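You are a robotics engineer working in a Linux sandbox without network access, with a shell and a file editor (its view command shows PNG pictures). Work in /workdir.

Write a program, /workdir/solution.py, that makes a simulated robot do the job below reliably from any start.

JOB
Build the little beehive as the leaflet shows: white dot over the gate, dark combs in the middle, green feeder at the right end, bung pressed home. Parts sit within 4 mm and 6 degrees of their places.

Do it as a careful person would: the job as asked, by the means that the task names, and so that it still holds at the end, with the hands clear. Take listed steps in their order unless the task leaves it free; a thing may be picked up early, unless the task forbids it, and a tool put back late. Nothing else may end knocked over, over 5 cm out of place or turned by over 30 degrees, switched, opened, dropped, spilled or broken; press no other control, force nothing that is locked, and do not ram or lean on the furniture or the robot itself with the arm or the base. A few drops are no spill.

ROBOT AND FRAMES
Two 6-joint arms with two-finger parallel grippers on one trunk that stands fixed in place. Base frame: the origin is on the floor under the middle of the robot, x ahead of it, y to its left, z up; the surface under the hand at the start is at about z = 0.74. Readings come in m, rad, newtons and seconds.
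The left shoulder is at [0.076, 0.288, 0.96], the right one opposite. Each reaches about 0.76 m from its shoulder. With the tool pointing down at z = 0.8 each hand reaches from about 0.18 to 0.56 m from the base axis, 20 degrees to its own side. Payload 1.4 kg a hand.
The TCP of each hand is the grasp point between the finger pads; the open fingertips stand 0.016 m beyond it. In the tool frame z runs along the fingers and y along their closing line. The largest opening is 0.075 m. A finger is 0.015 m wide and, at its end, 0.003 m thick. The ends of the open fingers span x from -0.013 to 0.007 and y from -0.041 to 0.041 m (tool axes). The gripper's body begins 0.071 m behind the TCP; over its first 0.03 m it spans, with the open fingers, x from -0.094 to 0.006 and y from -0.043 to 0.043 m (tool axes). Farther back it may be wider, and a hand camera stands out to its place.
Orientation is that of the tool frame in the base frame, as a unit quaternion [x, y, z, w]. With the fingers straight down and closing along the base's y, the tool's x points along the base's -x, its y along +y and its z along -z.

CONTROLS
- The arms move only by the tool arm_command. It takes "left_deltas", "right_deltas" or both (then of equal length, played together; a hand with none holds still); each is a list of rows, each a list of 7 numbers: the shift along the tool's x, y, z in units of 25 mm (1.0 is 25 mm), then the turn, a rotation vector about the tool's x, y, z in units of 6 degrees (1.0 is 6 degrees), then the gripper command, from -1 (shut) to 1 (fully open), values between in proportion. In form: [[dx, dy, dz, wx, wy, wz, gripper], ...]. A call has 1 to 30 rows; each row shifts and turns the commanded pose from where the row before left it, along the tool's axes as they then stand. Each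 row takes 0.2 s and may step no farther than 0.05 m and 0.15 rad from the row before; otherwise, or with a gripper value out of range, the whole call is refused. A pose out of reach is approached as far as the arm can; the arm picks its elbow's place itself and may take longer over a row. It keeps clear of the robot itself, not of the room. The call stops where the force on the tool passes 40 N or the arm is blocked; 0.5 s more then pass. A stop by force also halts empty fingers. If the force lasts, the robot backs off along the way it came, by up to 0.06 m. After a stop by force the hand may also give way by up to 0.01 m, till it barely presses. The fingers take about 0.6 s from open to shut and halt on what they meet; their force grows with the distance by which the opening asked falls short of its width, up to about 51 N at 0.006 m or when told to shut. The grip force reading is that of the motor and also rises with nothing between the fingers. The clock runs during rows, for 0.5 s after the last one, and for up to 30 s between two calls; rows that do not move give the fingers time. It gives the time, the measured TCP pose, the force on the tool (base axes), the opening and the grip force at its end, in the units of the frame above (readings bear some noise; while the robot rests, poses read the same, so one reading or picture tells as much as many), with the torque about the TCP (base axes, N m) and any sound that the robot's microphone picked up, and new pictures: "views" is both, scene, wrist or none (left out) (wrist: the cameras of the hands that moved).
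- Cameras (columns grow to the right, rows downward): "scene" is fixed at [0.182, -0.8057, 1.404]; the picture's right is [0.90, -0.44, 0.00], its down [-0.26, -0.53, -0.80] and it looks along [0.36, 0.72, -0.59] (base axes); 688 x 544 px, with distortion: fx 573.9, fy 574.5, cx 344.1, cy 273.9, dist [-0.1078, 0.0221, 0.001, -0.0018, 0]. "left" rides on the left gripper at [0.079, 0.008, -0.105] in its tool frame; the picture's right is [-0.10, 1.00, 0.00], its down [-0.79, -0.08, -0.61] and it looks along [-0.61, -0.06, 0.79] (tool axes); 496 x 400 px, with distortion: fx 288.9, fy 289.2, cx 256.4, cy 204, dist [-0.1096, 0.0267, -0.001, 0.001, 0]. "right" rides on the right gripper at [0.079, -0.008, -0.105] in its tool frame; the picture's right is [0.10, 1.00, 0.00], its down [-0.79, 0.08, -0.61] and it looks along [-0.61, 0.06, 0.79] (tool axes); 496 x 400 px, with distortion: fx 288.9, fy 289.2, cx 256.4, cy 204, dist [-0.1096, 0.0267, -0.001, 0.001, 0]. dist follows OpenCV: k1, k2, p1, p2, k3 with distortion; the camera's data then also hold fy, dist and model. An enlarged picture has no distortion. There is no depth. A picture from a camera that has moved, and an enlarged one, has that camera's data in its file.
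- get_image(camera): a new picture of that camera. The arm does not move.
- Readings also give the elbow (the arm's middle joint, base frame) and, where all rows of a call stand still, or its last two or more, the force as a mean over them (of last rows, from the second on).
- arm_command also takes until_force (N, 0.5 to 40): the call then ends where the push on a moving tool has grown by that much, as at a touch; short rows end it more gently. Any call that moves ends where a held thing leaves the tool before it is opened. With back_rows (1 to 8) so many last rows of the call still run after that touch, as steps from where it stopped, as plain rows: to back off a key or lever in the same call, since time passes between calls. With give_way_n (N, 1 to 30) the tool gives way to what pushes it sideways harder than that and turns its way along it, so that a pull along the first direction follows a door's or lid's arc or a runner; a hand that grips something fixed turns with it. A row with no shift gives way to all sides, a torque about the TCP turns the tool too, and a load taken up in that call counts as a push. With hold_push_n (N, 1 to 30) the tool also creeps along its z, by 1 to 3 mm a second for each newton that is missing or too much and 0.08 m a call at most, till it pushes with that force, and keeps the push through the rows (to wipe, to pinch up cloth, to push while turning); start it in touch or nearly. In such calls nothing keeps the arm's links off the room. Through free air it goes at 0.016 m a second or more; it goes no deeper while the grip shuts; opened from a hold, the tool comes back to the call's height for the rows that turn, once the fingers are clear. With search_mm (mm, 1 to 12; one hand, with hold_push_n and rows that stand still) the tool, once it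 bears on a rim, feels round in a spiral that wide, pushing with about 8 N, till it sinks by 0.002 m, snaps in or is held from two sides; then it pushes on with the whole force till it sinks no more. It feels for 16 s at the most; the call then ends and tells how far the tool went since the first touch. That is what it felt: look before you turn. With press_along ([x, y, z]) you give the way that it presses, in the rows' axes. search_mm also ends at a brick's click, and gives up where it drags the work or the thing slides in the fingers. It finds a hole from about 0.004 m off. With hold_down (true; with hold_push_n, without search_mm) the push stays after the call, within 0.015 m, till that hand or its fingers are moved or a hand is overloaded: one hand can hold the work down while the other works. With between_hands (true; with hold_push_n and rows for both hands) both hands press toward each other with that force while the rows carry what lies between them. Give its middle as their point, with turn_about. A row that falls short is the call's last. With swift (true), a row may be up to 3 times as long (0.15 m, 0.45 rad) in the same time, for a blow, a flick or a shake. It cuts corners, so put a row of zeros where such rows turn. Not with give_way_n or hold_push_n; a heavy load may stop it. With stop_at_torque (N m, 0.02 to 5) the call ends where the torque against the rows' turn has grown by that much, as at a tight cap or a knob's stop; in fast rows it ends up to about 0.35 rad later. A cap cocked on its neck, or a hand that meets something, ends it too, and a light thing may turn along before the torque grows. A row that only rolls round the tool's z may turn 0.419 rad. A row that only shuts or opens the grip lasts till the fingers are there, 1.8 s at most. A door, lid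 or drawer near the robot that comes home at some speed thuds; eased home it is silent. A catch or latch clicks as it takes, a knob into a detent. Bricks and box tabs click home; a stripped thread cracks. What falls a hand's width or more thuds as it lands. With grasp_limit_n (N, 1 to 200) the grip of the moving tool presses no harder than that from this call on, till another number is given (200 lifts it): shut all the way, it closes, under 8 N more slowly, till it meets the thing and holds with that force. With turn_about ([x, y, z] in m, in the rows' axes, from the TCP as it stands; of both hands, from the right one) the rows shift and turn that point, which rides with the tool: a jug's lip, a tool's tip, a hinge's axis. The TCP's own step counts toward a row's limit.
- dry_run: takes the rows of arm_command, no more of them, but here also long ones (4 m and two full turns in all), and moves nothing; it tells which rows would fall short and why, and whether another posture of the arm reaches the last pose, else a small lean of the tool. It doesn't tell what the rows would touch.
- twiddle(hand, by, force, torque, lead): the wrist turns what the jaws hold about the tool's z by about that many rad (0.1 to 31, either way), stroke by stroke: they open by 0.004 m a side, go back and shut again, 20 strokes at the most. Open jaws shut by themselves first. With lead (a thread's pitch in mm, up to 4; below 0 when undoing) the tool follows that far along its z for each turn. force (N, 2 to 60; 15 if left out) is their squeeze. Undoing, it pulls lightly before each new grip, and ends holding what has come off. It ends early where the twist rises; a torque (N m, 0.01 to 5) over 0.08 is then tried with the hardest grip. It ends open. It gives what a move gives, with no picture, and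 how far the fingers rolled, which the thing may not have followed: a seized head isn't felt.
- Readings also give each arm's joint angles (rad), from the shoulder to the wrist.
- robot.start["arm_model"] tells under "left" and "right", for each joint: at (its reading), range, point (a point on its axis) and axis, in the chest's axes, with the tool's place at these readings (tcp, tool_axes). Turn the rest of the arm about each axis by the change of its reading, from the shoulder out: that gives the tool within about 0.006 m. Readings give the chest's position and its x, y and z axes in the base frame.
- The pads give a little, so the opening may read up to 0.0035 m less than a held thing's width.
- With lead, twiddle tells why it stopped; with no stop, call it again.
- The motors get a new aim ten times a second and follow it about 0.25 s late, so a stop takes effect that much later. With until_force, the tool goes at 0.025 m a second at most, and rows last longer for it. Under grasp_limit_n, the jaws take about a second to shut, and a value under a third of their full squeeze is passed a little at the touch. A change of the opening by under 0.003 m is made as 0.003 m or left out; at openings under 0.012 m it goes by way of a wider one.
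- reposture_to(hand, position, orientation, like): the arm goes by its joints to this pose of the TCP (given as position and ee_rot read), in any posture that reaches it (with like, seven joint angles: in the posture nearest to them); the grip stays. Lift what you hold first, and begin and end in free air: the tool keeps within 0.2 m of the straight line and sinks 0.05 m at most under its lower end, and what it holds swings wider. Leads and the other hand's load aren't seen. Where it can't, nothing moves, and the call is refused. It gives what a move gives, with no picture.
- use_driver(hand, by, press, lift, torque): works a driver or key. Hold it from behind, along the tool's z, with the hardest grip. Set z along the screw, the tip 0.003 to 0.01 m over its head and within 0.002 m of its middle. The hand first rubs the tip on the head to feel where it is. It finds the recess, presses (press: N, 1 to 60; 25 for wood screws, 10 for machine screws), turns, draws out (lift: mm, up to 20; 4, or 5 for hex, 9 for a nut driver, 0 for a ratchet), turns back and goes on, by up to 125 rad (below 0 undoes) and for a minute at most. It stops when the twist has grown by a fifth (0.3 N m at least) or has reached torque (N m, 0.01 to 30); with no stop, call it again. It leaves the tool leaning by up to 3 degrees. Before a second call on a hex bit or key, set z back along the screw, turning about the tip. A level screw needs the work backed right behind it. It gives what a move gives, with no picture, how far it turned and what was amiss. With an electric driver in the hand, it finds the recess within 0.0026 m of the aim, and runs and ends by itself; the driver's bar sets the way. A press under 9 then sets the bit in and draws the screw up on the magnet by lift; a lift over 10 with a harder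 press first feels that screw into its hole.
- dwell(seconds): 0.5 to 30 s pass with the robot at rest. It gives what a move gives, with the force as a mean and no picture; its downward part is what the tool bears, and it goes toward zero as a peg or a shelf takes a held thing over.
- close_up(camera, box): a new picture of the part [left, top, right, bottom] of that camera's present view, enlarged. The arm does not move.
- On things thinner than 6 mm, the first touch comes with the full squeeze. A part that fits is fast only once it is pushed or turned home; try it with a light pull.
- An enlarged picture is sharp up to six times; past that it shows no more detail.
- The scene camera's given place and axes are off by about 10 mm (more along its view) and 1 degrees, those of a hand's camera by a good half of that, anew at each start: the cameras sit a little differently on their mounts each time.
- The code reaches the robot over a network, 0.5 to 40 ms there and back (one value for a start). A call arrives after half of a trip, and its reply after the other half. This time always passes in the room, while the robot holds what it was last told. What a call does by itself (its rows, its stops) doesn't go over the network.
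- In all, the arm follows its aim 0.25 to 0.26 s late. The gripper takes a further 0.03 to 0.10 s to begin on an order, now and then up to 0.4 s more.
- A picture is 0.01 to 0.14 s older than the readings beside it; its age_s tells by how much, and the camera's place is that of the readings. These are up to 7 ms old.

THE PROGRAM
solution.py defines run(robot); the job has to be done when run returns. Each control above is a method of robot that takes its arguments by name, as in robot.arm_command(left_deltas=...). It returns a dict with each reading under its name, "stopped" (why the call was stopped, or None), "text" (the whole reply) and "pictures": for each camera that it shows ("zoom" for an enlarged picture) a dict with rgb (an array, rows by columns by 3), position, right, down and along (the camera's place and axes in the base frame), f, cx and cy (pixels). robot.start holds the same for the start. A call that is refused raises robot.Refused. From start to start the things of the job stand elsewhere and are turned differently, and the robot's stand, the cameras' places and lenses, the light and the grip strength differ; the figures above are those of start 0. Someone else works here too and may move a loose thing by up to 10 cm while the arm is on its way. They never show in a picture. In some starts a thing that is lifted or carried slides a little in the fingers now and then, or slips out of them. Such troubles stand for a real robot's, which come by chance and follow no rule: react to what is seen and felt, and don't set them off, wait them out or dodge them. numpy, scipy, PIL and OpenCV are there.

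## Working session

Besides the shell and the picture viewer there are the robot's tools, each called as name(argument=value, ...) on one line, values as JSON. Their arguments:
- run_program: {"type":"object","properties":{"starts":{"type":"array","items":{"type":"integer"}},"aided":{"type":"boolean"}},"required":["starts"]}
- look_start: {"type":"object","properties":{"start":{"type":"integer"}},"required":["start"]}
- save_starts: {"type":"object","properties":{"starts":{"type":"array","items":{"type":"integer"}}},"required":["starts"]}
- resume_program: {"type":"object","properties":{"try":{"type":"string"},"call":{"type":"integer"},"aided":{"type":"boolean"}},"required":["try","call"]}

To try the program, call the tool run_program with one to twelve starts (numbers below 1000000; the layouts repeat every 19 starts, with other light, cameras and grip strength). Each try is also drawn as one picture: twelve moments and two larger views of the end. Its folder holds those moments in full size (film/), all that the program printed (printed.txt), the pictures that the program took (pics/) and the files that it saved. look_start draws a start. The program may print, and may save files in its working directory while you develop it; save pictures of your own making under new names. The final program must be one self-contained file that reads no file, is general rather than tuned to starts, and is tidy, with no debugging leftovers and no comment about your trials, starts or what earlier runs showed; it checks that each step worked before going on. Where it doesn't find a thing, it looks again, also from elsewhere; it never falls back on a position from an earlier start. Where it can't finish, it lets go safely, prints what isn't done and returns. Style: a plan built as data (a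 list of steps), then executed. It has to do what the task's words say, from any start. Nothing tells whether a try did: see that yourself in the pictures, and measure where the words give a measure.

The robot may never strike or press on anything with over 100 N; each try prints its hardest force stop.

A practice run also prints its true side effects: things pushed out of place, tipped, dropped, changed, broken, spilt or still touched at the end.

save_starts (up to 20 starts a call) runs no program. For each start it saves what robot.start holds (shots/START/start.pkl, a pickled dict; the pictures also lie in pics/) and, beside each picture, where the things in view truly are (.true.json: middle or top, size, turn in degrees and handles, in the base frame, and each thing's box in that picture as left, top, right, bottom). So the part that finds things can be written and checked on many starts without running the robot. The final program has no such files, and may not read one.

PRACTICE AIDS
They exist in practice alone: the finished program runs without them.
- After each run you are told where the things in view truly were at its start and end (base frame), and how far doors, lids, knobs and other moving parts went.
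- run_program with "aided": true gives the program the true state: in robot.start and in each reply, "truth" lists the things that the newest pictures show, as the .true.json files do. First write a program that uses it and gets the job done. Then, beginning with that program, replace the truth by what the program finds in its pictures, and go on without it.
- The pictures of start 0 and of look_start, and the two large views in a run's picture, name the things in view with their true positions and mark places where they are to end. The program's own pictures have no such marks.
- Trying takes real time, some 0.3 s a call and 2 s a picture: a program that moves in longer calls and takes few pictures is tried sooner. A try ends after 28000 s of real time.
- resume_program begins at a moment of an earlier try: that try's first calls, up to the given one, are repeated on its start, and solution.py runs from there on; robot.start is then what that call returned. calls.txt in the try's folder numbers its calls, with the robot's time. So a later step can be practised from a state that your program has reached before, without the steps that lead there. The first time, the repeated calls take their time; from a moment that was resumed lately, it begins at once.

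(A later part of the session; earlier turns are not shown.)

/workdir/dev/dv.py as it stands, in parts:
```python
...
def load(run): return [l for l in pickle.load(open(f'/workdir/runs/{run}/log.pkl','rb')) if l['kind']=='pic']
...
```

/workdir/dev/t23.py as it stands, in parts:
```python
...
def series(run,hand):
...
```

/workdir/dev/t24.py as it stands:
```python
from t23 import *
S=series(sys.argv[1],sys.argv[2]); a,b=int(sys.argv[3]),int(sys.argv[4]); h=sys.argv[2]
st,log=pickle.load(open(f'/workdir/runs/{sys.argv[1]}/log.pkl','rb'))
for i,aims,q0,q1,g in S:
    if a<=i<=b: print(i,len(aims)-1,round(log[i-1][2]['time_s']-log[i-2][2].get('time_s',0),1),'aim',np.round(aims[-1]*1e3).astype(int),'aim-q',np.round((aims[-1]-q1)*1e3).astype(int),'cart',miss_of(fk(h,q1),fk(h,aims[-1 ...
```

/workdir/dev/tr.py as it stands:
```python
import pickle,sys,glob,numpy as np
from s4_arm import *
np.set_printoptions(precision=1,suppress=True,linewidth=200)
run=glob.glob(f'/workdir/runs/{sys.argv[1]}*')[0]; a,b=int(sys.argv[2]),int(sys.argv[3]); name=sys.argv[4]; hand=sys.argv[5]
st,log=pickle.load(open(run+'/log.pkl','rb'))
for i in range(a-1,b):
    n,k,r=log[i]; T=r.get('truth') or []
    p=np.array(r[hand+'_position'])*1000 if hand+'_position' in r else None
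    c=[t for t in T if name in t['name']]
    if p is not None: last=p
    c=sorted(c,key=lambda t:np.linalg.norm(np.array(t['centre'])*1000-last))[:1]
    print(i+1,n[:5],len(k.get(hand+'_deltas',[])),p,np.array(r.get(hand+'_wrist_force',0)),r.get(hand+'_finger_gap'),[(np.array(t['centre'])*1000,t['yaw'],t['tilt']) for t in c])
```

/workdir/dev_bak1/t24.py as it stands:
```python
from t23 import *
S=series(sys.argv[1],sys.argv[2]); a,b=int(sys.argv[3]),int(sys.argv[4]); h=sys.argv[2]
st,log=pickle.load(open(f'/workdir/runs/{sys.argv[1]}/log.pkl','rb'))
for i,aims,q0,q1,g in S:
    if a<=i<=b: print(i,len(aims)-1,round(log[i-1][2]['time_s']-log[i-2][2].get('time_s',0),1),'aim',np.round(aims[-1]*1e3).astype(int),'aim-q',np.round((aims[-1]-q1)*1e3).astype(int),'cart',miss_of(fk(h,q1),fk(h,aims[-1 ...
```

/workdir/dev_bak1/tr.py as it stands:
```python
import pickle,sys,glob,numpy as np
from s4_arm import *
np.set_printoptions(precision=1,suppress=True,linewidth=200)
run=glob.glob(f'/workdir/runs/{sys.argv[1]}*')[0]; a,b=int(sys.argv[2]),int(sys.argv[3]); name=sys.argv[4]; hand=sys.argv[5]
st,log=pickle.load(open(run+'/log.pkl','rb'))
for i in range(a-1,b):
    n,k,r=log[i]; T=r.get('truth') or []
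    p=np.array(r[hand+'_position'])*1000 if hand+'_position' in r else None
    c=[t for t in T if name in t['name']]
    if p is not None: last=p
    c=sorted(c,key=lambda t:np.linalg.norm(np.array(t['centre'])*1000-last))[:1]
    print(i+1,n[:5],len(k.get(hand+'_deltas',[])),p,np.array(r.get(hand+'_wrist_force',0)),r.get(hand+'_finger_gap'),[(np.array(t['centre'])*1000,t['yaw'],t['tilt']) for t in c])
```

```bash
cd /workdir/runs; sed -n '/site/,$p' 012_start10/log.txt | cut -c1-210 | grep -v "^\S* \S* \S*   o[0-9]* *$"
```

```text
[20 70s 129] site (508,204,740,-108)
[20 70s 129] ROUTE floor (558,176,740,-94) l12[-34 -68]>(508,204,740,-108) 0.1
[24 108s 150]   o9  left[-0.5 -3.5  1.2 -0.   0.1  0.4] scen[ 1.1 -2.2 -1.3 -0.1 -0.1  0. ] 
[31 117s 158] at grasp [ 2.6 -0.8  0.2  0.  -0.6 -0.4]
[32 118s 159] gap 0.0198
[35 120s 165]   o11 flo:1.0/346 
[38 127s 181]   o13 flo:1.0/373 
[44 134s 191]   o15  left[ 1.8  0.5  1.  -0.   0.3 -0. ] floo[-1.2 -2.2  0.5  0.  -0.1  0.2] 
[44 134s 191] STEP floor True {'name': 'hive floor', 'centre': [0.508, 0.205, 0.758], 'size': [0.262, 0.206, 0.036], 'yaw': -108.0, 'tilt': 0, 'foot_top_z': [0.74, 0.776]} [  0   1  -2  -1  -1  -2   5   6  12  
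[44 134s 191] ROUTE box (605,485,740,-88) l25[  0 -66]>(525,200,758,-108) 0.4
[48 144s 203]   o17  left[ 0.   0.2  2.3 -0.1  0.4  0.1] 
[51 148s 206] at grasp [ 0.1  0.1  0.  -0.1 -0.  -0.2]
[52 150s 208] gap 0.0139
[55 152s 213]   o19 box:1.0/506 left[-1.8 -1.5 -1.7  0.4 -0.2 -0.4] 
[59 163s 236]   o21 box:0.9/416 left[-1.  -1.4 -1.9  0.4 -0.3 -0.3] 
[62 166s 242]   o23 box:0.9/378 
[64 169s 246] aimed [-0.1  0.  -0.1  0.   0.1 -0.4] [0.5 0.4 0.5 0.1 0.1 0.1] | err [-0.5 -0.2 -0.1] t0
[65 171s 249] down [-1.2 -1.4 17.6  0.1  0.3 -0.4] | err [-2.1  0.1 -0.4] t0
[66 173s 251] pressed [0. 0.] [-1.9  0.1 18.8  0.5  0.3 -0.6] | err [-1.8  1.6  0.8] t1
[67 174s 254] pressed [0.6 0.8] [ 0.8 -1.3 18.5  0.2  0.3 -1.2] | err [-0.   0.1  0.5] t1
[68 176s 257] pressed [-0.6 -0.8] [-3.9  1.9 18.6  0.9  0.8 -0.5] | err [-2.4  3.3  0.6] t2
[69 178s 259] pressed [ 0.8 -0.6] [-2.6  2.6 18.7  0.9  1.  -1.1] | err [-0.9  3.9  0.7] t2
[70 180s 261] pressed [-0.8  0.6] [-11.2  18.4  22.7   4.1   1.6   0.9] | err [-2.1 -0.9 -0.5] t4
[72 180s 264]   o25 box:0.8/397 box[ 5.4 -0.5  0.2 -0.3 -3.2  0.1] 
[72 180s 264] seated? [-6.3 19.6 22.8  4.  -1.4  0.8] | err [ 0.4 -0.7 -0.3] t4
[75 182s 268]   o27 box:0.9/402 
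[80 188s 275] aimed [ 0.1 -0.3  1.   0.8 -0.2  0.1] [0.8 0.7 0.7 0.2 0.2 0.2] | err [ 2.2 -0.5 -1.9] t1
[82 188s 277]   o29 box:0.8/369 left[-1.8 -0.3 -1.3  0.1  0.  -0.3] 
[87 194s 284] aimed [ 0.1 -0.6 -1.7  0.5  0.3 -0. ] [0.7 0.6 0.6 0.1 0.1 0.1] | err [1.1 1.1 1.4] t0
[88 197s 289] down [-0.3 -1.8  0.6 -0.   0.1 -0.2] | err [-0.1 -0.8 -0.4] t0
[89 198s 291] pressed [0. 0.] [-1.7 -0.7  1.8  0.2  0.1 -0.1] | err [-1.7  1.   0.8] t0
[91 198s 294]   o31 box:0.9/336 
[91 198s 294] seated? [ 0.6 -1.4  1.  -0.   0.1 -0.3] | err [0.5 0.5 0.1] t0
[96 204s 303]   o33  box[-0.1 -2.2 -1.7 -0.5 -0.1  0. ] 
[96 204s 303] left [ 1.  -1.5  1.3 -0.1  0.  -0.3] | err [ 1.2 -0.5  0.4] t0
[96 204s 303] STEP box True {'name': 'hive box', 'centre': [0.524, 0.2, 0.813], 'size': [0.236, 0.146, 0.11], 'yaw': -108.0, 'tilt': 0, 'foot_top_z': [0.758, 0.868]} [  0   1  -2  -1  -1  -2   5   6  12  10   9
[96 204s 303] ROUTE crown board (375,569,740,-96) l12[0 0]>(523,199,870,-108) 0.1
[104 222s 316] at grasp [ 1.4  1.5  0.4  0.7 -0.3  0.3]
[105 223s 318] gap 0.0506
[108 224s 321]   o37 cro:1.0/328 
[112 238s 338]   o39 cro:0.9/180 
[115 241s 342]   o41 cro:0.9/279 
[120 247s 349] aimed [-0.3  0.2 -1.   0.1  0.1  0.1] [0.7 0.6 0.8 0.2 0.2 0.2] | err [-1.2 -0.1 -0. ] t0
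[121 248s 351] down [ 0.2 -0.8  0.  -0.   0.1  0.1] | err [-0.1  0.3  0. ] t0
[122 250s 353] pressed [-0.  0.] [ 0.2 -0.5 -0.5 -0.   0.1  0. ] | err [-1.   0.2 -0.5] t0
[124 250s 355]   o43 cro:0.9/279 
[124 250s 355] seated? [ 0.4 -0.3  0.2 -0.1 -0.  -0. ] | err [-0.9  0.4  0.2] t0
[129 254s 363] left [-0.  -0.5 -0.5 -0.  -0.1 -0.1] | err [-0.3  0.4 -0.5] t0
[129 254s 363] STEP crown board True {'name': 'crown board', 'centre': [0.523, 0.2, 0.88], 'size': [0.236, 0.146, 0.024], 'yaw': -109.0, 'tilt': 0, 'foot_top_z': [0.868, 0.892]} [  0   0   0  -3  -2  -1   5   6
[129 254s 363] ROUTE bung (394,48,740,107) l25[0 0]>(523,200,878,111) 1.0
[133 265s 376]   o47 gat:0.6/46 com:0.5/109 fee:0.5/45 left[ 0.5 -2.3  0.3 -0.   0.3 -0. ] 
[135 269s 379] at grasp [ 1.3 -0.4 -1.4  0.5 -0.5  0.4]
[136 270s 380] gap 0.0363
[139 272s 384]   o49 com:0.5/84 fee:0.5/22 bun:0.5/36 
[143 284s 401]   o51 com:0.4/19 com:0.2/11 bun:0.6/42 
[146 286s 406]   o53 com:0.4/19 bun:0.6/44 
[149 290s 410] aimed [-0.6 -0.4 -0.   0.1 -0.3  0.1] [0.7 0.7 0.6 1.1 0.9 2.7] | err [-1.7  0.1 -1. ] t1
[150 293s 413] down [ 0.  -0.7  1.8 -0.2  0.3  0.1] | err [-0.2 -0.6 -0.2] t1
[151 295s 416] pressed [-0.  0.] [-1.2 -3.9  5.9 -1.3  0.8  0.2] | err [-1.2  2.4  3.9] t1
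[152 297s 419] pressed [-0.  1.] [-1.  -2.   5.9 -0.8  0.7  0.1] | err [-0.2  0.9  3.9] t1
[153 299s 422] pressed [ 0. -1.] [-1.6 -4.6  6.4 -1.1  0.7  0.2] | err [-1.4  3.2  4.4] t1
[154 301s 426] pressed [1. 0.] [-3.7 -3.1  6.7 -0.8  0.6 -0.1] | err [1.2 3.5 4.7] t1
[155 303s 430] pressed [-1. -0.] [-2.4 -3.5  6.9 -0.7  0.7 -0.1] | err [-0.1  3.   4.9] t1
[157 303s 433]   o55 com:0.4/19 bun:0.9/26 left[ 4.2 -2.3  3.9  0.8  0.7 -0.4] BAD comb
[157 303s 434]   o57 bun:0.9/26 left[ 4.2 -2.3  3.9  0.8  0.7 -0.4] 
[157 303s 434] seated? [-0.  -0.7  1.2  0.2  0.3  0. ] | err [-0.2 -0.5 -0.8] t1
[162 309s 445]   o59 com:0.4/19 com:0.3/12 left[-3.   1.5 -2.6 -0.4 -0.5  0.3] bung[-2.2 -1.9  4.7  0.5 -1.5 -0.1] 
[162 309s 445] left [ 0.6 -0.1  0.6  1.5 -1.8 -0.1] | err [-0.1 -0.7 -0.5] t0
[162 309s 445] STEP bung True {'name': 'cork bung', 'centre': [0.523, 0.199, 0.894], 'size': [0.038, 0.038, 0.03], 'yaw': 112.0, 'tilt': 0, 'foot_top_z': [0.879, 0.909]} [  0   0  -1  -2  -2  -1   5   6  11  10
[162 309s 446] ROUTE roof (591,-152,739,-99) r62[32  0]>(523,200,853,-108) 2.8
[168 331s 465]   o61 com:0.6/32 fee:0.5/38 righ[ 2.6 -0.7 -0.6  0.2  0.1  0.2] 
[169 334s 467] at grasp [ 0.4  1.1 -0.6 -0.1  0.1  0.2]
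[170 335s 468] gap 0.0218
[173 338s 473]   o63 com:0.5/21 fee:0.5/33 roo:0.9/189 
[177 354s 498]   o65 roo:0.9/157 righ[-2.   0.1 -0.3  0.1 -0.2 -0. ] 
[181 358s 504]   o67 roo:0.9/170 
[181 358s 504] aimed [-0.1 -0.1 -1.2  0.2 -0.2 -0.3] [0.7 0.3 0.8 0.2 0.2 0.1] | err [-0.4  0.6 -0.2] t0
[182 362s 508] down [-1.1  1.9  3.4  0.   0.2 -0.1] | err [ 1.1  2.5 -3.6] t0
[183 364s 510] pressed [ 0. -0.] [-2.9  3.   4.6  0.2  0.8 -0.3] | err [-1.2  3.2  0.5] t0
[184 365s 513] pressed [ 0.5 -0.9] [-5.3  1.8  6.1  0.5  1.1 -0.2] | err [-3.4  1.7  2.1] t0
[185 367s 515] pressed [-0.5  0.9] [-2.5  3.9  4.8  0.3  0.7 -0.5] | err [-0.5  3.1  0.8] t0
[186 369s 518] pressed [-0.9 -0.5] [-4.1 -0.3  4.9  0.2  0.8  0.1] | err [-1.8  1.1  0.9] t0
[187 371s 520] pressed [0.9 0.5] [-4.3  1.3  5.4  0.3  1.   0.2] | err [-1.8  2.6  1.4] t0
[189 371s 522]   o69 roo:0.8/175 righ[ 1.5  2.1  0.6 -0.   0.3  0.2] 
[189 371s 522] seated? [-2.1 -1.4  3.1 -0.1 -0.2  0.1] | err [-0.6  0.3 -0.9] t0
[190 374s 526] Traceback (most recent call last):
  File "solution.py", line 11, in run
    c.advance(step); c.keep()
    ~~~~~~~~~^^^^^^
  File "/workdir/dev/s7_cell.py", line 332, in advance
    return self.seat(part, step, support, min(places, key=lambda place: gap(support.T @ place, move[1])[1]))
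           ~~~~~~~~~^^^^^^^^^^^^^^^^^^^^^^^^^^^^^^^^^^^^^^^^^^^^^^^^^^^^^^^^^^^^^^^^^^^^^^^^^^^^^^^^^^^^^^^^
  File "/workdir/dev/s7_cell.py", line 299, in seat
    arm.glide(raised(arm.T, step.mouth + 0.003 - miss[2]), 0.006, learn=False)
    ~~~~~~~~~^^^^^^^^^^^^^^^^^^^^^^^^^^^^^^^^^^^^^^^^^^^^^^^^^^^^^^^^^^^^^^^^^
  File "/workdir/dev/s4_arm.py", line 222, in glide
    self.follow(q, learn)
    ~~~~~~~~~~~^^^^^^^^^^
  File "/workdir/dev/s4_arm.py", line 211, in follow
    self.send(aims + aims[-1:])
    ~~~~~~~~~^^^^^^^^^^^^^^^^^^
  File "/workdir/dev/s4_arm.py", line 193, in send
    raise Mishap(reply["stopped"])
s4_arm.Mishap: stopped in row 9 (right hand): the arm was blocked; the commanded pose is now the measured one

[190 374s 526] robot calls took 404
```

View /workdir/runs/012_start10/film.png

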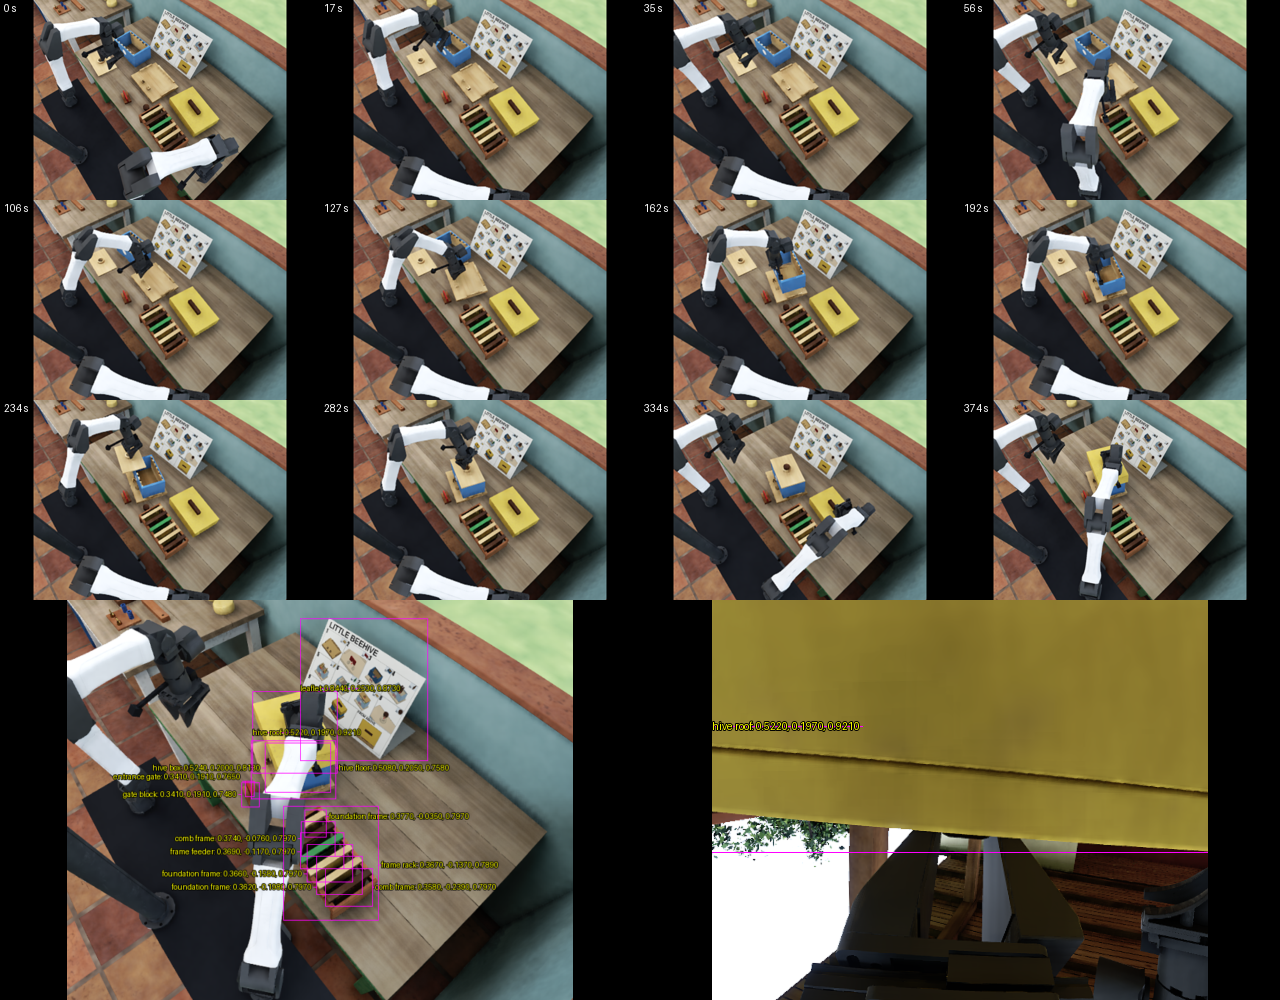

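```bash
cd /workdir/runs; sed -n '/site/,$p' 012_start11/log.txt | cut -c1-150 | grep -v "^\S* \S* \S*   o[0-9]* " | grep -v -E "gap|at grasp" | sed 's/{.name.*centre.://; s/.size.*yaw/yaw/' | cut -c1-120; cd ../dev; python3 tr.py 012_start10 181 190 roof right; python3 t24.py 012_start10 right 177 190
```

```text
[23 93s 151] site (522,3,740,-91)
[23 93s 151] ROUTE floor (550,19,740,-89) l12[-34 -68]>(522,3,740,-91) 0.1
[42 150s 210] STEP floor True  [0.524, 0.004, 0.758], yaw': -91.0, 'tilt': 0, 'foot_to
[42 150s 210] ROUTE gate (382,-42,746,-91) l12[0 0]>(456,5,759,-91) 0.1
[58 172s 244] aimed [-0.6 -0.1 -0.6 -0.2  0.5  0. ] [0.8 0.6 0.7 0.5 0.7 0.3] | err [-0.1 -0.1 -0.7] t1
[62 175s 250] aimed [ 0.4 -0.  -0.6 -0.3  0.1  0. ] [0.7 0.5 0.5 0.5 0.6 0.3] | err [-0.3  0.1  1.4] t0
[63 178s 253] down [ 0.4  0.2  0.6  0.1 -0.1 -0.1] | err [-0.3  0.1 -0.4] t0
[64 179s 255] pressed [-0. -0.] [ 0.7  0.7  1.3  0.1 -0.3 -0.1] | err [-0.   0.6  0.3] t0
[66 179s 257] seated? [ 0.4 -0.1  0.4  0.1 -0.   0.1] | err [-0.3 -0.1 -0.7] t0
[71 184s 265] left [ 0.3 -0.4  0.4 -0.7  0.2  0.2] | err [-0.3 -1.2 -0.7] t0
[71 184s 265] STEP gate True  [0.457, 0.005, 0.778], yaw': -91.0, 'tilt': 0, 'foot_t
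[71 184s 265] ROUTE box (600,365,740,16) l25[  0 -66]>(542,3,758,-91) 0.3
[90 220s 316] aimed [-0.5 -0.6 -0.7 -0.1 -0.1  0. ] [0.5 0.5 0.5 0.1 0.1 0.1] | err [-1.2 -0.6  0.3] t0
[92 220s 319] aimed [ 0.6  0.2 -0.8 -0.  -0.3 -0.1] [0.2 0.1 0.2 0.1 0.1 0.1] | err [-0.3 -0.   0.2] t0
[93 223s 322] down [-0.1 -1.2  4.4 -0.1 -0.   0. ] | err [ 0.3 -2.3 -3.6] t0
[94 225s 325] pressed [0. 0.] [ 0.6 -1.3 -0.4 -0.1 -0.1 -0.1] | err [ 0.9 -0.4 -1.4] t0
[96 225s 327] seated? [-0.8 -1.2  0.4 -0.1  0.1 -0. ] | err [-0.4 -0.3 -0.6] t0
[101 230s 333] left [-0.8 -1.2  0.4 -0.   0.1 -0. ] | err [-0.4 -0.4 -0.6] t0
[101 230s 333] STEP box True  [0.541, 0.004, 0.813], yaw': -91.0, 'tilt': 0, 'foot_top_z'
[101 230s 333] ROUTE comb (375,-240,749,-92) r45[0 0]>(541,21,770,-91) 1.0
[123 280s 393] aimed [ 1.8 -1.  -1.  -0.1 -0.2 -0. ] [0.6 0.5 0.5 0.2 0.2 0.2] | err [-0.3  0.6 -0. ] t1
[124 283s 396] threaded [-2.5  1.3  7.1  0.6  0.3  0.1] | err [-2.1 -0.7 -0.9] t0
[129 289s 403] aimed [ 0.1  0.2  0.8 -0.1  0.2 -0.2] [0.6 0.5 0.5 0.2 0.2 0.2] | err [ 0.4 -0.1 -0.2] t0
[130 291s 406] down [-3.3  3.  11.   1.   0.2  0.3] | err [-1.  -1.3 -1. ] t1
[131 292s 408] pressed [ 0. -0.] [-4.9  4.3 12.8  1.3  0.5  0.4] | err [-2.4 -0.2  0.8] t1
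[132 294s 410] pressed [ 0.7 -0.7] [-4.7  7.2 13.9  1.6  0.7  0.3] | err [-2.9  2.4  1.9] t1
[133 296s 412] pressed [-0.7  0.7] [-3.   3.1 13.8  1.2  0.2  0.4] | err [-1.8 -1.3  1.8] t1
[134 298s 415] pressed [-0.7 -0.7] [-5.2  5.  13.7  1.5  0.5  0.3] | err [-2.7  0.3  1.7] t1
[135 300s 417] pressed [0.7 0.7] [-3.3  5.1 13.4  1.3  0.5  0.3] | err [-0.7  0.6  1.4] t1
[137 300s 419] seated? [-2.1  4.3 11.9  1.   0.2  0.3] | err [ 0.2  0.  -0.1] t1
[144 308s 430] aimed [-0.7 -0.1  1.2  0.   0.4 -0.2] [0.7 0.7 0.6 0.2 0.3 0.2] | err [-0.4  0.4 -0.8] t0
[146 308s 433] aimed [-0.4 -0.1  1.1  0.1  0.2 -0.3] [0.4 0.3 0.2 0.2 0.2 0.2] | err [-0.2  0.4 -0.8] t0
[147 311s 436] down [-0.8  0.4  1.   0.2  0.1 -0.1] | err [-0.6 -1.2 -1.9] t0
[148 312s 438] pressed [ 0. -0.] [-0.6 -0.6 -1.2  0.   0.1  0. ] | err [-1.5  0.9 -1.1] t0
[150 312s 440] seated? [ 0.4 -1.  -0.9 -0.2  0.   0.1] | err [-0.6  0.7 -0.8] t0
[155 318s 449] left [ 0.2 -1.  -0.6  0.   0.3 -0. ] | err [ 0.5 -0.5  0.4] t0
[155 318s 449] STEP comb True  [0.541, 0.021, 0.817], yaw': -91.0, 'tilt': 0, 'foot_top
[155 318s 449] ROUTE comb (370,-405,749,-92) r35[  0 -14]>(541,-13,770,-91) 0.7
[175 359s 495] aimed [-0.4 -0.2 -1.3 -0.3 -0.3 -0.2] [0.6 0.5 0.5 0.2 0.2 0.2] | err [ 1.5 -1.2 -0.3] t0
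[176 362s 497] threaded [-1.7 -0.2  0.2 -0.4  0.2  0.1] | err [ 2.6 -0.1  0.2] t1
[181 367s 505] aimed [-0.1  0.5 -0.6  0.2 -0.2  0.3] [0.7 0.5 0.4 0.2 0.3 0.2] | err [ 0.8 -0.9  0.4] t1
[182 369s 508] down [ 0.4 -0.3 -0.6 -0.1 -0.3 -0.1] | err [ 0.1 -0.5 -0.7] t0
[183 371s 509] pressed [-0.  0.] [-1.   1.1  1.   0.2 -0.  -0. ] | err [-1.   0.6  2. ] t0
[185 371s 511] seated? [ 0.5 -0.1 -0.7 -0.3 -0.4  0.2] | err [ 0.2 -0.1  0.3] t0
[190 376s 518] left [ 1.1 -0.1 -0.3  0.2 -0.5 -0.6] | err [ 0.7 -0.6  0.7] t0
[190 376s 518] STEP comb True  [0.541, -0.013, 0.817], yaw': -92.0, 'tilt': 0, 'foot_to
[190 376s 518] ROUTE foundation (376,-199,750,-92) l62[0 0]>(544,89,769,-91) 1.7
[211 434s 570] aimed [-0.7  0.9  0.2 -0.1  0.1 -0. ] [0.4 0.4 0.4 0.2 0.2 0.2] | err [ 0.5 -0.8  0.2] t0
[212 437s 573] threaded [ 1.4  1.9  1.7  0.2 -0.1 -0.1] | err [ 1.5 -2.   0.7] t1
[216 441s 579] aimed [ 0.8 -0.   0.6  0.1 -0.6  0.1] [1.  0.5 0.4 0.3 0.6 0.3] | err [ 1.3 -0.8 -0.3] t1
[217 444s 581] down [ 0.8  0.9  2.   0.1 -0.3 -0.3] | err [ 0.6 -0.9  0.1] t1
[218 445s 583] pressed [-0. -0.] [ 1.9  1.7  2.   0.3 -0.4 -0.4] | err [2.7 0.7 2.1] t1
[220 445s 585] seated? [-0.9  0.3  0.5  0.1  0.1 -0.4] | err [ 0.2 -0.5  0.5] t1
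[225 450s 592] left [-1.8  0.5 -0.5  0.1  0.6 -0.2] | err [-0.2 -0.2  0.5] t0
[225 450s 592] STEP foundation True  [0.544, 0.09, 0.817], yaw': -92.0, 'tilt': 
[225 450s 592] ROUTE foundation (373,-321,749,-92) r45[  0 -14]>(543,55,770,-91) 1.7
[249 505s 645] aimed [-0.  -0.3 -1.2 -0.3 -0.2  0.1] [0.8 0.8 0.8 0.2 0.2 0.2] | err [ 0.8 -0.6  0.8] t0
[250 507s 647] threaded [ 0.2  0.  -3.8 -0.2 -0.1 -0.1] | err [ 1.1 -0.3  1.2] t0
[255 513s 656] aimed [-0.5  0.5 -2.  -0.1  0.   0.2] [0.8 0.6 0.5 0.2 0.5 0.3] | err [ 0.6 -0.9  2. ] t0
[256 515s 658] down [-1.6 -0.8  0.9  0.  -0.   0. ] | err [-1.6 -2.4 -0.1] t0
[257 517s 660] pressed [0. 0.] [-3.6  0.1  1.7  0.3  0.3  0.1] | err [-3.2 -1.7  1.7] t0
[259 517s 664] seated? [-0.6  1.2 -0.2  0.1  0.2 -0.2] | err [-0.4 -0.4 -0.1] t0
[264 523s 672] left [ 0.2  0.6 -0.3 -0.1 -0.1 -0.3] | err [ 0.1 -0.8  0.7] t0
[264 523s 672] STEP foundation True  [0.544, 0.055, 0.817], yaw': -92.0, 'tilt':
[264 523s 672] ROUTE foundation (372,-362,749,-92) r35[0 0]>(540,-46,770,-91) 0.5
[281 561s 720] aimed [ 0.  -1.3 -1.9  0.1 -0.  -0.2] [0.4 0.4 0.4 0.2 0.2 0.2] | err [ 1.  -0.5  0. ] t0
[283 561s 724] aimed [-0.4 -0.7 -1.9  0.1  0.  -0.2] [0.3 0.2 0.2 0.2 0.2 0.2] | err [0.6 0.  0.1] t0
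[284 565s 728] threaded [-1.6  3.2  2.2  0.9  0.2  0.3] | err [0.6 0.3 1.1] t1
[295 579s 750] aimed [-1.6  3.7  0.6  1.   0.5 -0.4] [0.8 0.8 0.7 0.2 0.3 0.2] | err [-0.1 -0.4  0.6] t1
[296 581s 753] down [-1.   3.3 11.3  0.8  0.2  0.2] | err [ 0.3 -0.6 -0.7] t1
[297 582s 756] pressed [ 0. -0.] [-1.9  4.7 13.1  1.2  0.4  0.2] | err [-0.5  0.5  1.1] t1
[298 584s 758] pressed [ 0.3 -1. ] [-5.5  6.5 14.3  1.7  0.7  0.4] | err [-4.9  1.9  2.3] t1
[299 586s 762] pressed [-0.3  1. ] [ 1.6  4.  13.8  1.   0.  -0.1] | err [ 1.6 -0.1  1.8] t2
[300 588s 765] pressed [-1.  -0.3] [-2.4  4.3 14.   1.3  0.2  0.3] | err [-2.1  1.   2. ] t2
[301 590s 767] pressed [1.  0.3] [-2.3  5.3 13.5  1.3  0.6  0.2] | err [-1.8  2.   1.5] t2
[303 590s 770] seated? [-0.6  3.9 12.   1.5  0.1 -0.1] | err [-0.5  0.5 -0.1] t2
[308 597s 781] aimed [-1.3 -0.3 -1.   0.6  0.3  0. ] [0.7 0.6 0.5 0.2 0.4 0.2] | err [-1.1  0.1 -0.1] t1
[309 599s 785] down [-1.1  1.   1.4  0.4  0.3 -0.1] | err [-0.8 -0.5 -1.6] t1
[310 600s 787] pressed [ 0. -0.] [-2.   0.9 -0.7  0.3  0.4 -0. ] | err [-1.6  0.5 -0.7] t0
[312 600s 790] seated? [-1.1  0.2 -0.1  0.2  0.3 -0.2] | err [-0.9 -0.1 -0.1] t0
[317 606s 800] left [-1.6 -0.3  0.   0.   0.7 -0.1] | err [-1.  -0.5  1. ] t0
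[317 606s 800] STEP foundation True  [0.541, -0.046, 0.817], yaw': -91.0, 'tilt'
[317 606s 800] ROUTE feeder (375,-280,749,-92) r25[  0 -14]>(540,-80,769,-91) 0.4
[336 643s 844] aimed [-0.3 -0.5  1.8  0.3  0.2  0.2] [0.7 0.6 0.6 0.2 0.3 0.2] | err [ 0.9 -0.6  1. ] t1
[338 643s 847] aimed [-0.8  0.   1.6  0.3  0.3  0.2] [0.4 0.3 0.3 0.2 0.2 0.2] | err [ 0.4 -0.2  0.8] t1
[339 648s 852] threaded [ 0.6 -0.3 -1.7 -0.1 -0.   0. ] | err [ 0.5 -0.2  1.5] t1
[347 657s 866] aimed [-0.7 -0.1 -2.4  0.1  0.3  0.2] [1.  0.7 0.6 0.3 0.5 0.3] | err [0.6 1.8 2.8] t0
[348 659s 869] down [ 0.6  0.4  1.3  0.3 -0.  -0.4] | err [0.5 1.2 0.6] t1
[349 661s 871] pressed [-0. -0.] [-0.1  1.2  1.5  0.4  0.1 -0.4] | err [-0.   1.8  1.7] t0
[351 661s 875] seated? [-0.  -0.2  0.   0.4  0.1 -0.5] | err [-0.   0.5  0.2] t0
[356 667s 884] left [-0.2 -0.6 -0.4  0.1  0.2 -0.6] | err [-0.1  0.3  0.8] t0
[356 667s 884] STEP feeder True  [0.539, -0.08, 0.817], yaw': -92.0, 'tilt': 0, 'foo
[356 667s 884] ROUTE crown board (363,296,740,-94) l35[0 0]>(542,5,868,-91) 0.5
[379 727s 942] aimed [-0.1 -0.3 -0.6  0.2 -0.2 -0. ] [0.5 0.5 0.5 0.1 0.1 0.1] | err [ 0.8 -0.1  1.4] t0
[380 728s 943] down [-0.  -0.4 -0.4  0.2 -0.  -0.2] | err [-0.  -0.3 -1.4] t0
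[381 730s 945] pressed [0. 0.] [ 0.3 -0.3 -0.8  0.2 -0.1 -0.2] | err [ 0.3 -0.1 -0.8] t0
[383 730s 947] seated? [-0.1  0.1  1.1  0.4 -0.1 -0.1] | err [-0.1  0.3  1.1] t0
[388 735s 954] left [-1.2 -0.3 -0.  -0.  -0.   0. ] | err [-0.3  0.9 -0. ] t0
[388 735s 954] STEP crown board True  [0.541, 0.006, 0.88], yaw': -92.0, 'tilt': 0, '
[388 735s 954] ROUTE bung (296,-13,740,93) r35[0 0]>(541,6,878,-32) 0.7
[411 793s 1004] aimed [ 0.4 -0.3  0.5  0.3 -0.3 -0.2] [0.7 0.8 0.7 0.9 0.9 2.7] | err [-0.6  1.1  2.5] t1
[417 798s 1011] aimed [-0.5  0.5 -1.7  0.  -0.1  0. ] [0.7 0.9 0.7 0.9 0.8 2.7] | err [-0.7 -0.2 -2.7] t1
[418 800s 1014] down [ 0.1 -0.   0.7  0.1 -0.1 -0.1] | err [ 1.1 -0.9 -1.3] t1
[419 803s 1017] pressed [-0.  0.] [ 0.6  5.4  7.1  1.5 -0.5  0.2] | err [-3.1  2.   6.1] t1
[420 804s 1019] pressed [-0.9  0.3] [ 0.9  5.6  7.7  1.3 -0.6  0.1] | err [-3.1  2.3  6.7] t1
[421 806s 1023] pressed [ 0.9 -0.3] [ 3.2  6.   7.7  1.7 -0.7 -0.1] | err [-3.3  4.4  6.7] t1
[422 808s 1026] pressed [0.3 0.9] [ 3.5  4.7  8.2  1.5 -0.7 -0.2] | err [-2.1  4.   7.2] t1
[423 810s 1029] pressed [-0.3 -0.9] [ 1.1  6.5  8.2  1.4 -0.7 -0. ] | err [-4.8  2.9  7.2] t1
[425 810s 1031] seated? [ 1.7  6.7  2.2  0.5 -1.7 -0.7] | err [-5.   3.4  1.2] t1
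[430 819s 1045] aimed [ 0.4  0.4 -0.6  0.1 -0.3 -0.1] [0.7 0.8 0.6 0.8 0.8 2.8] | err [ 1.3 -1.6  0.4] t1
[433 821s 1049] aimed [ 0.6  0.4  1.6 -0.  -0.4 -0. ] [0.5 0.7 0.5 0.9 0.8 2.9] | err [ 0.5 -1.4  1.6] t1
[434 824s 1051] down [ 0.4 -1.3  3.5  0.   0.  -0.1] | err [ 2.1 -0.3  1.4] t1
[435 826s 1054] pressed [-0.  0.] [ 1.9  3.7  9.5  1.5 -0.3  0.1] | err [-1.2  3.2  8.5] t1
[436 828s 1058] pressed [-0.3  1. ] [ 2.9  2.7  9.7  1.3 -0.5 -0.2] | err [0.1 3.6 8.7] t1
[437 830s 1062] pressed [ 0.3 -1. ] [-0.2  6.3 10.3  1.7 -0.4  0.4] | err [-4.5  2.6  9.3] t1
[438 831s 1064] pressed [1.  0.3] [ 2.4  4.2 10.6  1.5 -0.5 -0. ] | err [-2.4  3.8  9.6] t1
[439 833s 1068] pressed [-1.  -0.3] [ 1.3  5.3 11.3  1.5 -0.6  0. ] | err [-3.9  3.4 10.3] t1
[441 833s 1070] seated? [ 2.7  6.  11.   0.1 -2.2 -0.5] | err [-4.3  4.7 10. ] t1
[451 845s 1088] aimed [-0.1 -0.5 -0.4 -0.   0.3  0.3] [1.  1.1 0.9 0.9 0.9 3. ] | err [2.  0.7 0.5] t1
[454 847s 1093] aimed [ 0.6  0.6  0.2  0.2 -0.1 -0.3] [0.5 0.7 0.5 0.9 0.8 3. ] | err [-0.5 -1.4  0.3] t1
[456 847s 1095] aimed [0.2 0.7 0.1 0.3 0.1 0.1] [0.5 0.6 0.4 0.9 0.8 3. ] | err [-0.7 -1.6  0.2] t1
[457 850s 1100] down [-0.4 -0.4  1.4  0.   0.2 -0.1] | err [ 0.  -1.6  0.4] t1
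[458 853s 1104] pressed [0. 0.] [ 0.6  5.7  9.3  1.7 -0.2  0.1] | err [-4.4  2.   8.3] t1
[459 854s 1107] pressed [0.8 0.7] [ 0.5  5.7  9.3  1.7 -0.3  0.2] | err [-4.5  1.9  8.3] t1
[460 856s 1111] pressed [-0.8 -0.7] [-0.7  6.3  9.5  1.6 -0.4  0.3] | err [-5.6  1.1  8.5] t1
[461 858s 1114] pressed [ 0.7 -0.8] [ 1.8  6.2 10.4  1.8 -0.5  0.2] | err [-4.2  3.3  9.4] t1
[462 860s 1117] pressed [-0.7  0.8] [ 0.4  4.4 10.2  1.5 -0.2  0.1] | err [-3.5  2.2  9.1] t1
[464 860s 1119] seated? [ 0.1  4.2  4.2  1.1 -0.4 -0.5] | err [-3.6  1.9  3.2] t1
[469 866s 1129] aimed [ 0.2  0.2  0.9  0.5 -0.1  0.3] [0.8 0.9 0.7 1.  0.9 3.1] | err [ 0.7 -0.9 -1.1] t1
[472 868s 1134] aimed [-0.5  0.7  1.1  0.3  0.3  0.1] [0.5 0.7 0.4 0.9 0.8 3.2] | err [-0.1 -1.2 -0.9] t1
[473 870s 1137] down [-0.1  0.1  1.   0.1  0.   0.1] | err [-1.3 -0.1 -1. ] t1
[474 872s 1141] pressed [ 0. -0.] [ 0.4  5.4  7.   1.4 -0.3  0.3] | err [-5.3  2.7  6. ] t1
[475 874s 1143] pressed [ 0.7 -0.7] [ 3.2  6.   8.2  1.7 -0.6  0. ] | err [-4.4  5.3  7.2] t1
[476 876s 1146] pressed [-0.7  0.7] [ 0.   5.2  8.   1.4 -0.4  0.2] | err [-5.4  2.3  7. ] t1
[477 878s 1149] pressed [-0.7 -0.7] [ 0.6  6.2  8.1  1.6 -0.4 -0. ] | err [-4.9  3.3  7.1] t1
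[478 880s 1152] pressed [0.7 0.7] [ 2.2  5.5  8.1  1.8 -0.4  0. ] | err [-4.4  4.2  7.1] t1
[480 880s 1155] seated? [ 0.7  0.3  1.8  0.6  0.3 -0.4] | err [-0.9  0.7  0.8] t1
[485 886s 1165] left [ 0.  -3.7 -3.9 -0.6  1.3 -0.7] | err [ 3.1 -1.5 -4.9] t0
[485 886s 1165] ROUTE bung (539,3,873,-32) r35[0 0]>(541,6,876,-72) 0.7
[497 904s 1198] Traceback (most recent call last):
  File "solution.py", line 11, in run
    c.advance(step); c.keep()
    ~~~~~~~~~^^^^^^
  File "/workdir/dev/s7_cell.py", line 332, in advance
           ~~~~~~~~~^^^^^^^^^^^^^^^^^^^^^^^^^^^^^^^^^^^^^^^^^^^^^^^^^^^^^^^^^^^^^^^^^^^^^^^^^^^^^^^^^^^^^^^^
  File "/workdir/dev/s7_cell.py", line 273, in seat
    self.look(arm, part, support)
    ~~~~~~~~~^^^^^^^^^^^^^^^^^^^^
  File "/workdir/dev/s7_cell.py", line 122, in look
    raise Mishap(f"the {lost[0].name} is not where it was")
s4_arm.Mishap: the bung is not where it was

[497 904s 1198] robot calls took 980Traceback (most recent call last):
  File "/workdir/dev/tr.py", line 11, in <module>
    c=sorted(c,key=lambda t:np.linalg.norm(np.array(t['centre'])*1000-last))[:1]
      ~~~~~~^^^^^^^^^^^^^^^^^^^^^^^^^^^^^^^^^^^^^^^^^^^^^^^^^^^^^^^^^^^^^^^^
  File "/workdir/dev/tr.py", line 11, in <lambda>
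    c=sorted(c,key=lambda t:np.linalg.norm(np.array(t['centre'])*1000-last))[:1]
                                                                      ^^^^
NameError: name 'last' is not defined. Did you mean: 'cast'?
Traceback (most recent call last):
  File "/workdir/dev/t24.py", line 2, in <module>
    S=series(sys.argv[1],sys.argv[2]); a,b=int(sys.argv[3]),int(sys.argv[4]); h=sys.argv[2]
  File "/workdir/dev/t23.py", line 7, in series
    a=Arm(hand,type('R',(),{'start':st}),Belief(),None); T=fk(hand,a.aim); out=[]
                                                                   ^^^^^
AttributeError: 'Arm' object has no attribute 'aim'
```

```bash
cd /workdir/dev; sed -i 's/T=fk(hand,a.aim)/T=fk(hand,a.q)/' t23.py; sed -i 's/^st,log=/last=np.zeros(3); st,log=/' tr.py; cat > t24.py <<'E'
from t23 import *
S=series(sys.argv[1],sys.argv[2]); a,b=int(sys.argv[3]),int(sys.argv[4]); h=sys.argv[2]
st,log=pickle.load(open(f'/workdir/runs/{sys.argv[1]}/log.pkl','rb'))
I=lambda v:'['+''.join(f'{x*1e3:5.0f}' for x in v)+']'
for i,aims,q0,q1,g in S:
    if a<=i<=b: print(i,'%2d'%(len(aims)-1),'q2 %.2f'%q1[2],'daim',I(aims[-1]-aims[0]),'dq',I(q1-q0),'aim-q',I(aims[-1]-q1),'dx',(fk(h,q1)-fk(h,q0))[:3,3]*1e3)
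E
python3 t24.py 012_start11 right 119 131; python3 t24.py 012_start11 right 277 297; python3 t24.py 012_start10 right 177 190;  python3 tr.py 012_start10 181 190 roof right; grep -n "gap" ../runs/012_start11/log.txt | tail -3; python3 - <<'E'
import pickle,collections
for r in ('012_start10','012_start11'):
    st,log=pickle.load(open(f'/workdir/runs/{r}/log.pkl','rb'))
    for i,(n,k,x) in enumerate(log):
        o={a:b for a,b in x.items() if not a.startswith(('left','right','chest','time','truth')) and b}
        if o: print(r,i+1,o)
print(collections.Counter(a for n,k,x in log for a in x))
E
```

```text
121  3 q2 0.94 daim [    0   -3    0   32   -0    0] dq [    0   -4    4    2    0    2] aim-q [   -1  -36    7    7   -0   11] dx [-0.9 -0.5  0.9]
122  3 q2 0.94 daim [    0   -6    0   -0    0  -26] dq [    1   -6    7    0   -0   -5] aim-q [   -2  -35    1    7   -0  -10] dx [-1.3 -0.7  1.1]
123  3 q2 0.94 daim [    0   -0  -31   -0   20   -0] dq [   -1   -1   -6    4    4    0] aim-q [   -2  -34  -25    3   15  -11] dx [ 0.8 -0.7  2.8]
124 10 q2 1.02 daim [    5    5  126 -122   -6   11] dq [    4   -7   79  -87    2    0] aim-q [   -1  -22   23  -33    8    0] dx [  1.2   3.5 -15. ]
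125 11 q2 1.19 daim [   -4   70  155 -178  -13    8] dq [   -2   22  178 -190    0    2] aim-q [   -3   26    0  -20   -6    7] dx [ -0.3  -1.7 -55.3]
128  3 q2 1.19 daim [   -0    3   -0    0   -0   15] dq [   -0    8   -0   -2   -0   16] aim-q [   -2   21    0  -18   -6    6] dx [ 0.2  0.5 -3.9]
129  3 q2 1.19 daim [    0    0   -0    0   -5  -31] dq [    0    0    0   -1   -3   -9] aim-q [   -3   20    0  -17   -8  -16] dx [-0.3  0.2 -0.2]
130  9 q2 1.23 daim [    8   19   56  -77   15   -3] dq [    6    6   35  -61    8  -12] aim-q [   -1   33   21  -33   -1   -7] dx [ 0.9  3.5 -8.6]
131  5 q2 1.23 daim [   -0   17   11   60  -23    0] dq [    0    1    1   -0   -3   -1] aim-q [   -1   50   31   28  -22   -6] dx [-0.5  0.3 -1. ]
278  6 q2 0.96 daim [    6  -78  131 -115    3    2] dq [    4  -23  114 -103    2    6] aim-q [    3  -31    3  -14   12    2] dx [  0.8   3.2 -17.2]
281  3 q2 0.97 daim [   -0   -0    0   28    0  -23] dq [    3   -8   17   -3    4   -2] aim-q [    0  -23  -14   18    7  -19] dx [-2.6 -0.5 -1.3]
284 10 q2 1.08 daim [   -5  -11  109 -123  -21   -3] dq [   -1  -12  101 -106   -1  -12] aim-q [   -4  -23   -6    1  -13  -11] dx [  2.7   0.8 -19. ]
285 10 q2 1.26 daim [   -0   66  170 -185   -1   26] dq [   -0   11  180 -192   -3    8] aim-q [   -4   32  -16    8  -10    7] dx [ -0.7   0.4 -49.9]
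288  3 q2 1.25 daim [   -0   -3    0    7   30   -0] dq [   -0    7   -1    2    7    0] aim-q [   -4   23  -15   14   13    7] dx [ 0.1 -1.5 -3.2]
289  3 q2 1.26 daim [   -0   -0    0    4    0   -0] dq [    1    0    0   -0    4    1] aim-q [   -5   23  -16   18    9    6] dx [-0.1  0.   0. ]
290  3 q2 1.26 daim [   -0   -0    0    4    0   -0] dq [   -1    0    0   -0   -0   -0] aim-q [   -4   23  -16   23   10    6] dx [ 0.1 -0.2 -0.1]
291  3 q2 1.25 daim [   -0   -0    0    4    0   -0] dq [   -0    4   -0   13   -0    2] aim-q [   -4   19  -15   14   10    4] dx [-2.6 -1.7 -3.4]
292  3 q2 1.25 daim [    0    0   -0  -39   -0    0] dq [    1    0   -0  -11    1    0] aim-q [   -5   19  -15  -15    9    3] dx [1.9 1.6 1.1]
293  3 q2 1.25 daim [   -0   -0    0   30    0  -22] dq [    0    0   -1   -0   -0   -6] aim-q [   -5   18  -14   16    9  -12] dx [ 0.1 -0.   0.2]
294  3 q2 1.26 daim [   -0   -0    0    4    0   25] dq [    1    0    1    8    3    5] aim-q [   -6   18  -16   12    6    8] dx [-1.7 -1.1 -1.2]
295  3 q2 1.25 daim [    0    0   -0  -34   -0    0] dq [   -0    1   -2  -15    1    3] aim-q [   -5   18  -14   -6    5    4] dx [3.4 1.8 1.9]
296  9 q2 1.27 daim [    1   29   48  -44  -22  -25] dq [   -0    9   16  -23   -4  -11] aim-q [   -4   38   18  -27  -13   -9] dx [-0.  -0.1 -8.3]
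297  4 q2 1.27 daim [    0   16   10   49   -6   -0] dq [    0    0    1   -0   -0   -1] aim-q [   -5   54   27   22  -19   -9] dx [-0.4 -0.  -0.5]
178  3 q2 0.66 daim [  -17   -0   -0  -61   -0   -0] dq [   -6    7  -15  -13    4    0] aim-q [   -6    2  -54 -108  -10    8] dx [ 6.3 -0.5  4.2]
179  9 q2 0.93 daim [   11 -116  302 -224    5    2] dq [    5  -46  277 -235   10    3] aim-q [   -0  -69  -29  -96  -16    7] dx [ -1.5   1.5 -48. ]
182 13 q2 1.02 daim [   -9   80  110 -127  -23    1] dq [   -5   16   85 -108   -9    2] aim-q [   -5   -5   -4 -116  -29    6] dx [  2.5   0.1 -27.6]
183  6 q2 1.03 daim [   -0   21   14   87   33    0] dq [   -0    1   12  -12    2    4] aim-q [   -4   15   -2  -17    2    2] dx [-0.  -0.6 -3.8]
184  5 q2 1.03 daim [   23    2    6   42  -62   13] dq [    7    0   -0    2   -3    2] aim-q [   12   17    4   23  -57   13] dx [-3.8  3.1 -0.2]
185  7 q2 1.03 daim [  -36  -32  -41 -121  101  -45] dq [   -8   -2   -0   -7   14   -4] aim-q [  -15  -13  -37  -90   30  -27] dx [ 7.  -4.2  2.1]
186  6 q2 1.03 daim [   41    8   13   56  -97   39] dq [    9    1    0    3  -19    2] aim-q [   17   -6  -24  -37  -49   10] dx [-7.6  5.4 -0.5]
187  6 q2 1.03 daim [  -47   17   25   44   93  -33] dq [   -8    2   -0    5    8   -5] aim-q [  -22    9    1    3   36  -19] dx [ 4.7 -4.8 -1.9]
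190  9 q2 0.94 daim [   15  -90 -155   43  -46    9] dq [    1   -7  -95  129    4   -4] aim-q [   -8  -74  -59  -83  -13   -6] dx [-2.4 -2.4 22.2]
181 close 0 None 0 None [(array([523., 200., 928.]), -109.0, 0)]
182 arm_c 13 [515.1 172.6 947.9] [ 0.2  0.2 -1.6] 0.0218 [(array([524., 202., 904.]), -108.0, 0)]
183 arm_c 6 [515.1 172.  944.1] [1.5 2.3 1.5] 0.0218 [(array([524., 201., 901.]), -109.0, 0)]
184 arm_c 5 [511.3 175.1 943.9] [3.1 1.  2.9] 0.0218 [(array([524., 201., 901.]), -109.0, 0)]
185 arm_c 7 [518.4 170.9 946. ] [ 0.3  0.9 -2.1] 0.0218 [(array([525., 201., 901.]), -109.0, 0)]
186 arm_c 6 [510.8 176.3 945.5] [ 0.2 -2.1 -1.8] 0.0218 [(array([523., 202., 901.]), -108.0, 0)]
187 arm_c 6 [515.6 171.5 943.7] [0.7 4.2 1.4] 0.0218 [(array([523., 202., 901.]), -108.0, 0)]
188 get_i 0 None 0 None [(array([523., 202., 901.]), -108.0, 0)]
189 close 0 None 0 None [(array([523., 202., 901.]), -108.0, 0)]
190 arm_c 9 [513.1 169.1 965.9] [ 1.3  1.1 -2.3] 0.0218 [(array([522., 197., 921.]), -109.0, 2)]
223:[397 770s 977] gap 0.0355
284:[491 896s 1177] gap 0.0492
296:    return self.seat(part, step, support, min(places, key=lambda place: gap(support.T @ place, move[1])[1]))
012_start10 190 {'stopped': 'stopped in row 9 (right hand): the arm was blocked; the commanded pose is now the measured one', 'stops so far': 1, 'stopped in row 9 (right hand)': 'the arm was blocked; the commanded pose is now the measured one'}
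Counter({'stopped': 497, 'truth': 497, 'time_s': 306, 'left_position': 306, 'left_ee_rot': 306, 'left_wrist_force': 306, 'left_torque': 306, 'left_finger_gap': 306, 'left_gripper_force': 306, 'left_joint angles': 306, 'left_elbow': 306, 'right_position': 306, 'right_ee_rot': 306, 'right_wrist_force': 306, 'right_torque': 306, 'right_finger_gap': 306, 'right_gripper_force': 306, 'right_joint angles': 306, 'right_elbow': 306, 'chest position': 306, 'chest axes': 306, "right joints allow a turn about the tool's z of": 214, 'taken': 99, "left joints allow a turn about the tool's z of": 92, 'left_mean force': 24, 'right_mean force': 24, '4.93 times; it has an f, cx and cy of its own': 14, '5.81 times; it has an f, cx and cy of its own': 13, '4.96 times; it has an f, cx and cy of its own': 13, '5.86 times; it has an f, cx and cy of its own': 8, '5.30 times; it has an f, cx and cy of its own': 5, '5.87 times; it has an f, cx and cy of its own': 5, '5.35 times; it has an f, cx and cy of its own': 2, '5.80 times; it has an f, cx and cy of its own': 2, '5.78 times; it has an f, cx and cy of its own': 2, '4.05 times; it has an f, cx and cy of its own': 2, '5.82 times; it has an f, cx and cy of its own': 2, '5.79 times; it has an f, cx and cy of its own': 2, '4.62 times; it has an f, cx and cy of its own': 2, '5.36 times; it has an f, cx and cy of its own': 1, '5.76 times; it has an f, cx and cy of its own': 1, '5.75 times; it has an f, cx and cy of its own': 1, '3.91 times; it has an f, cx and cy of its own': 1, '4.10 times; it has an f, cx and cy of its own': 1, '4.15 times; it has an f, cx and cy of its own': 1, '4.42 times; it has an f, cx and cy of its own': 1, '4.37 times; it has an f, cx and cy of its own': 1, '4.28 times; it has an f, cx and cy of its own': 1, '4.54 times; it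 has an f, cx and cy of its own': 1, '4.46 times; it has an f, cx and cy of its own': 1, '4.78 times; it has an f, cx and cy of its own': 1, '3.87 times; it has an f, cx and cy of its own': 1, '4.91 times; it has an f, cx and cy of its own': 1, '4.26 times; it has an f, cx and cy of its own': 1, '4.73 times; it has an f, cx and cy of its own': 1, '5.77 times; it has an f, cx and cy of its own': 1, '4.32 times; it has an f, cx and cy of its own': 1, '4.66 times; it has an f, cx and cy of its own': 1, '5.84 times; it has an f, cx and cy of its own': 1})
```

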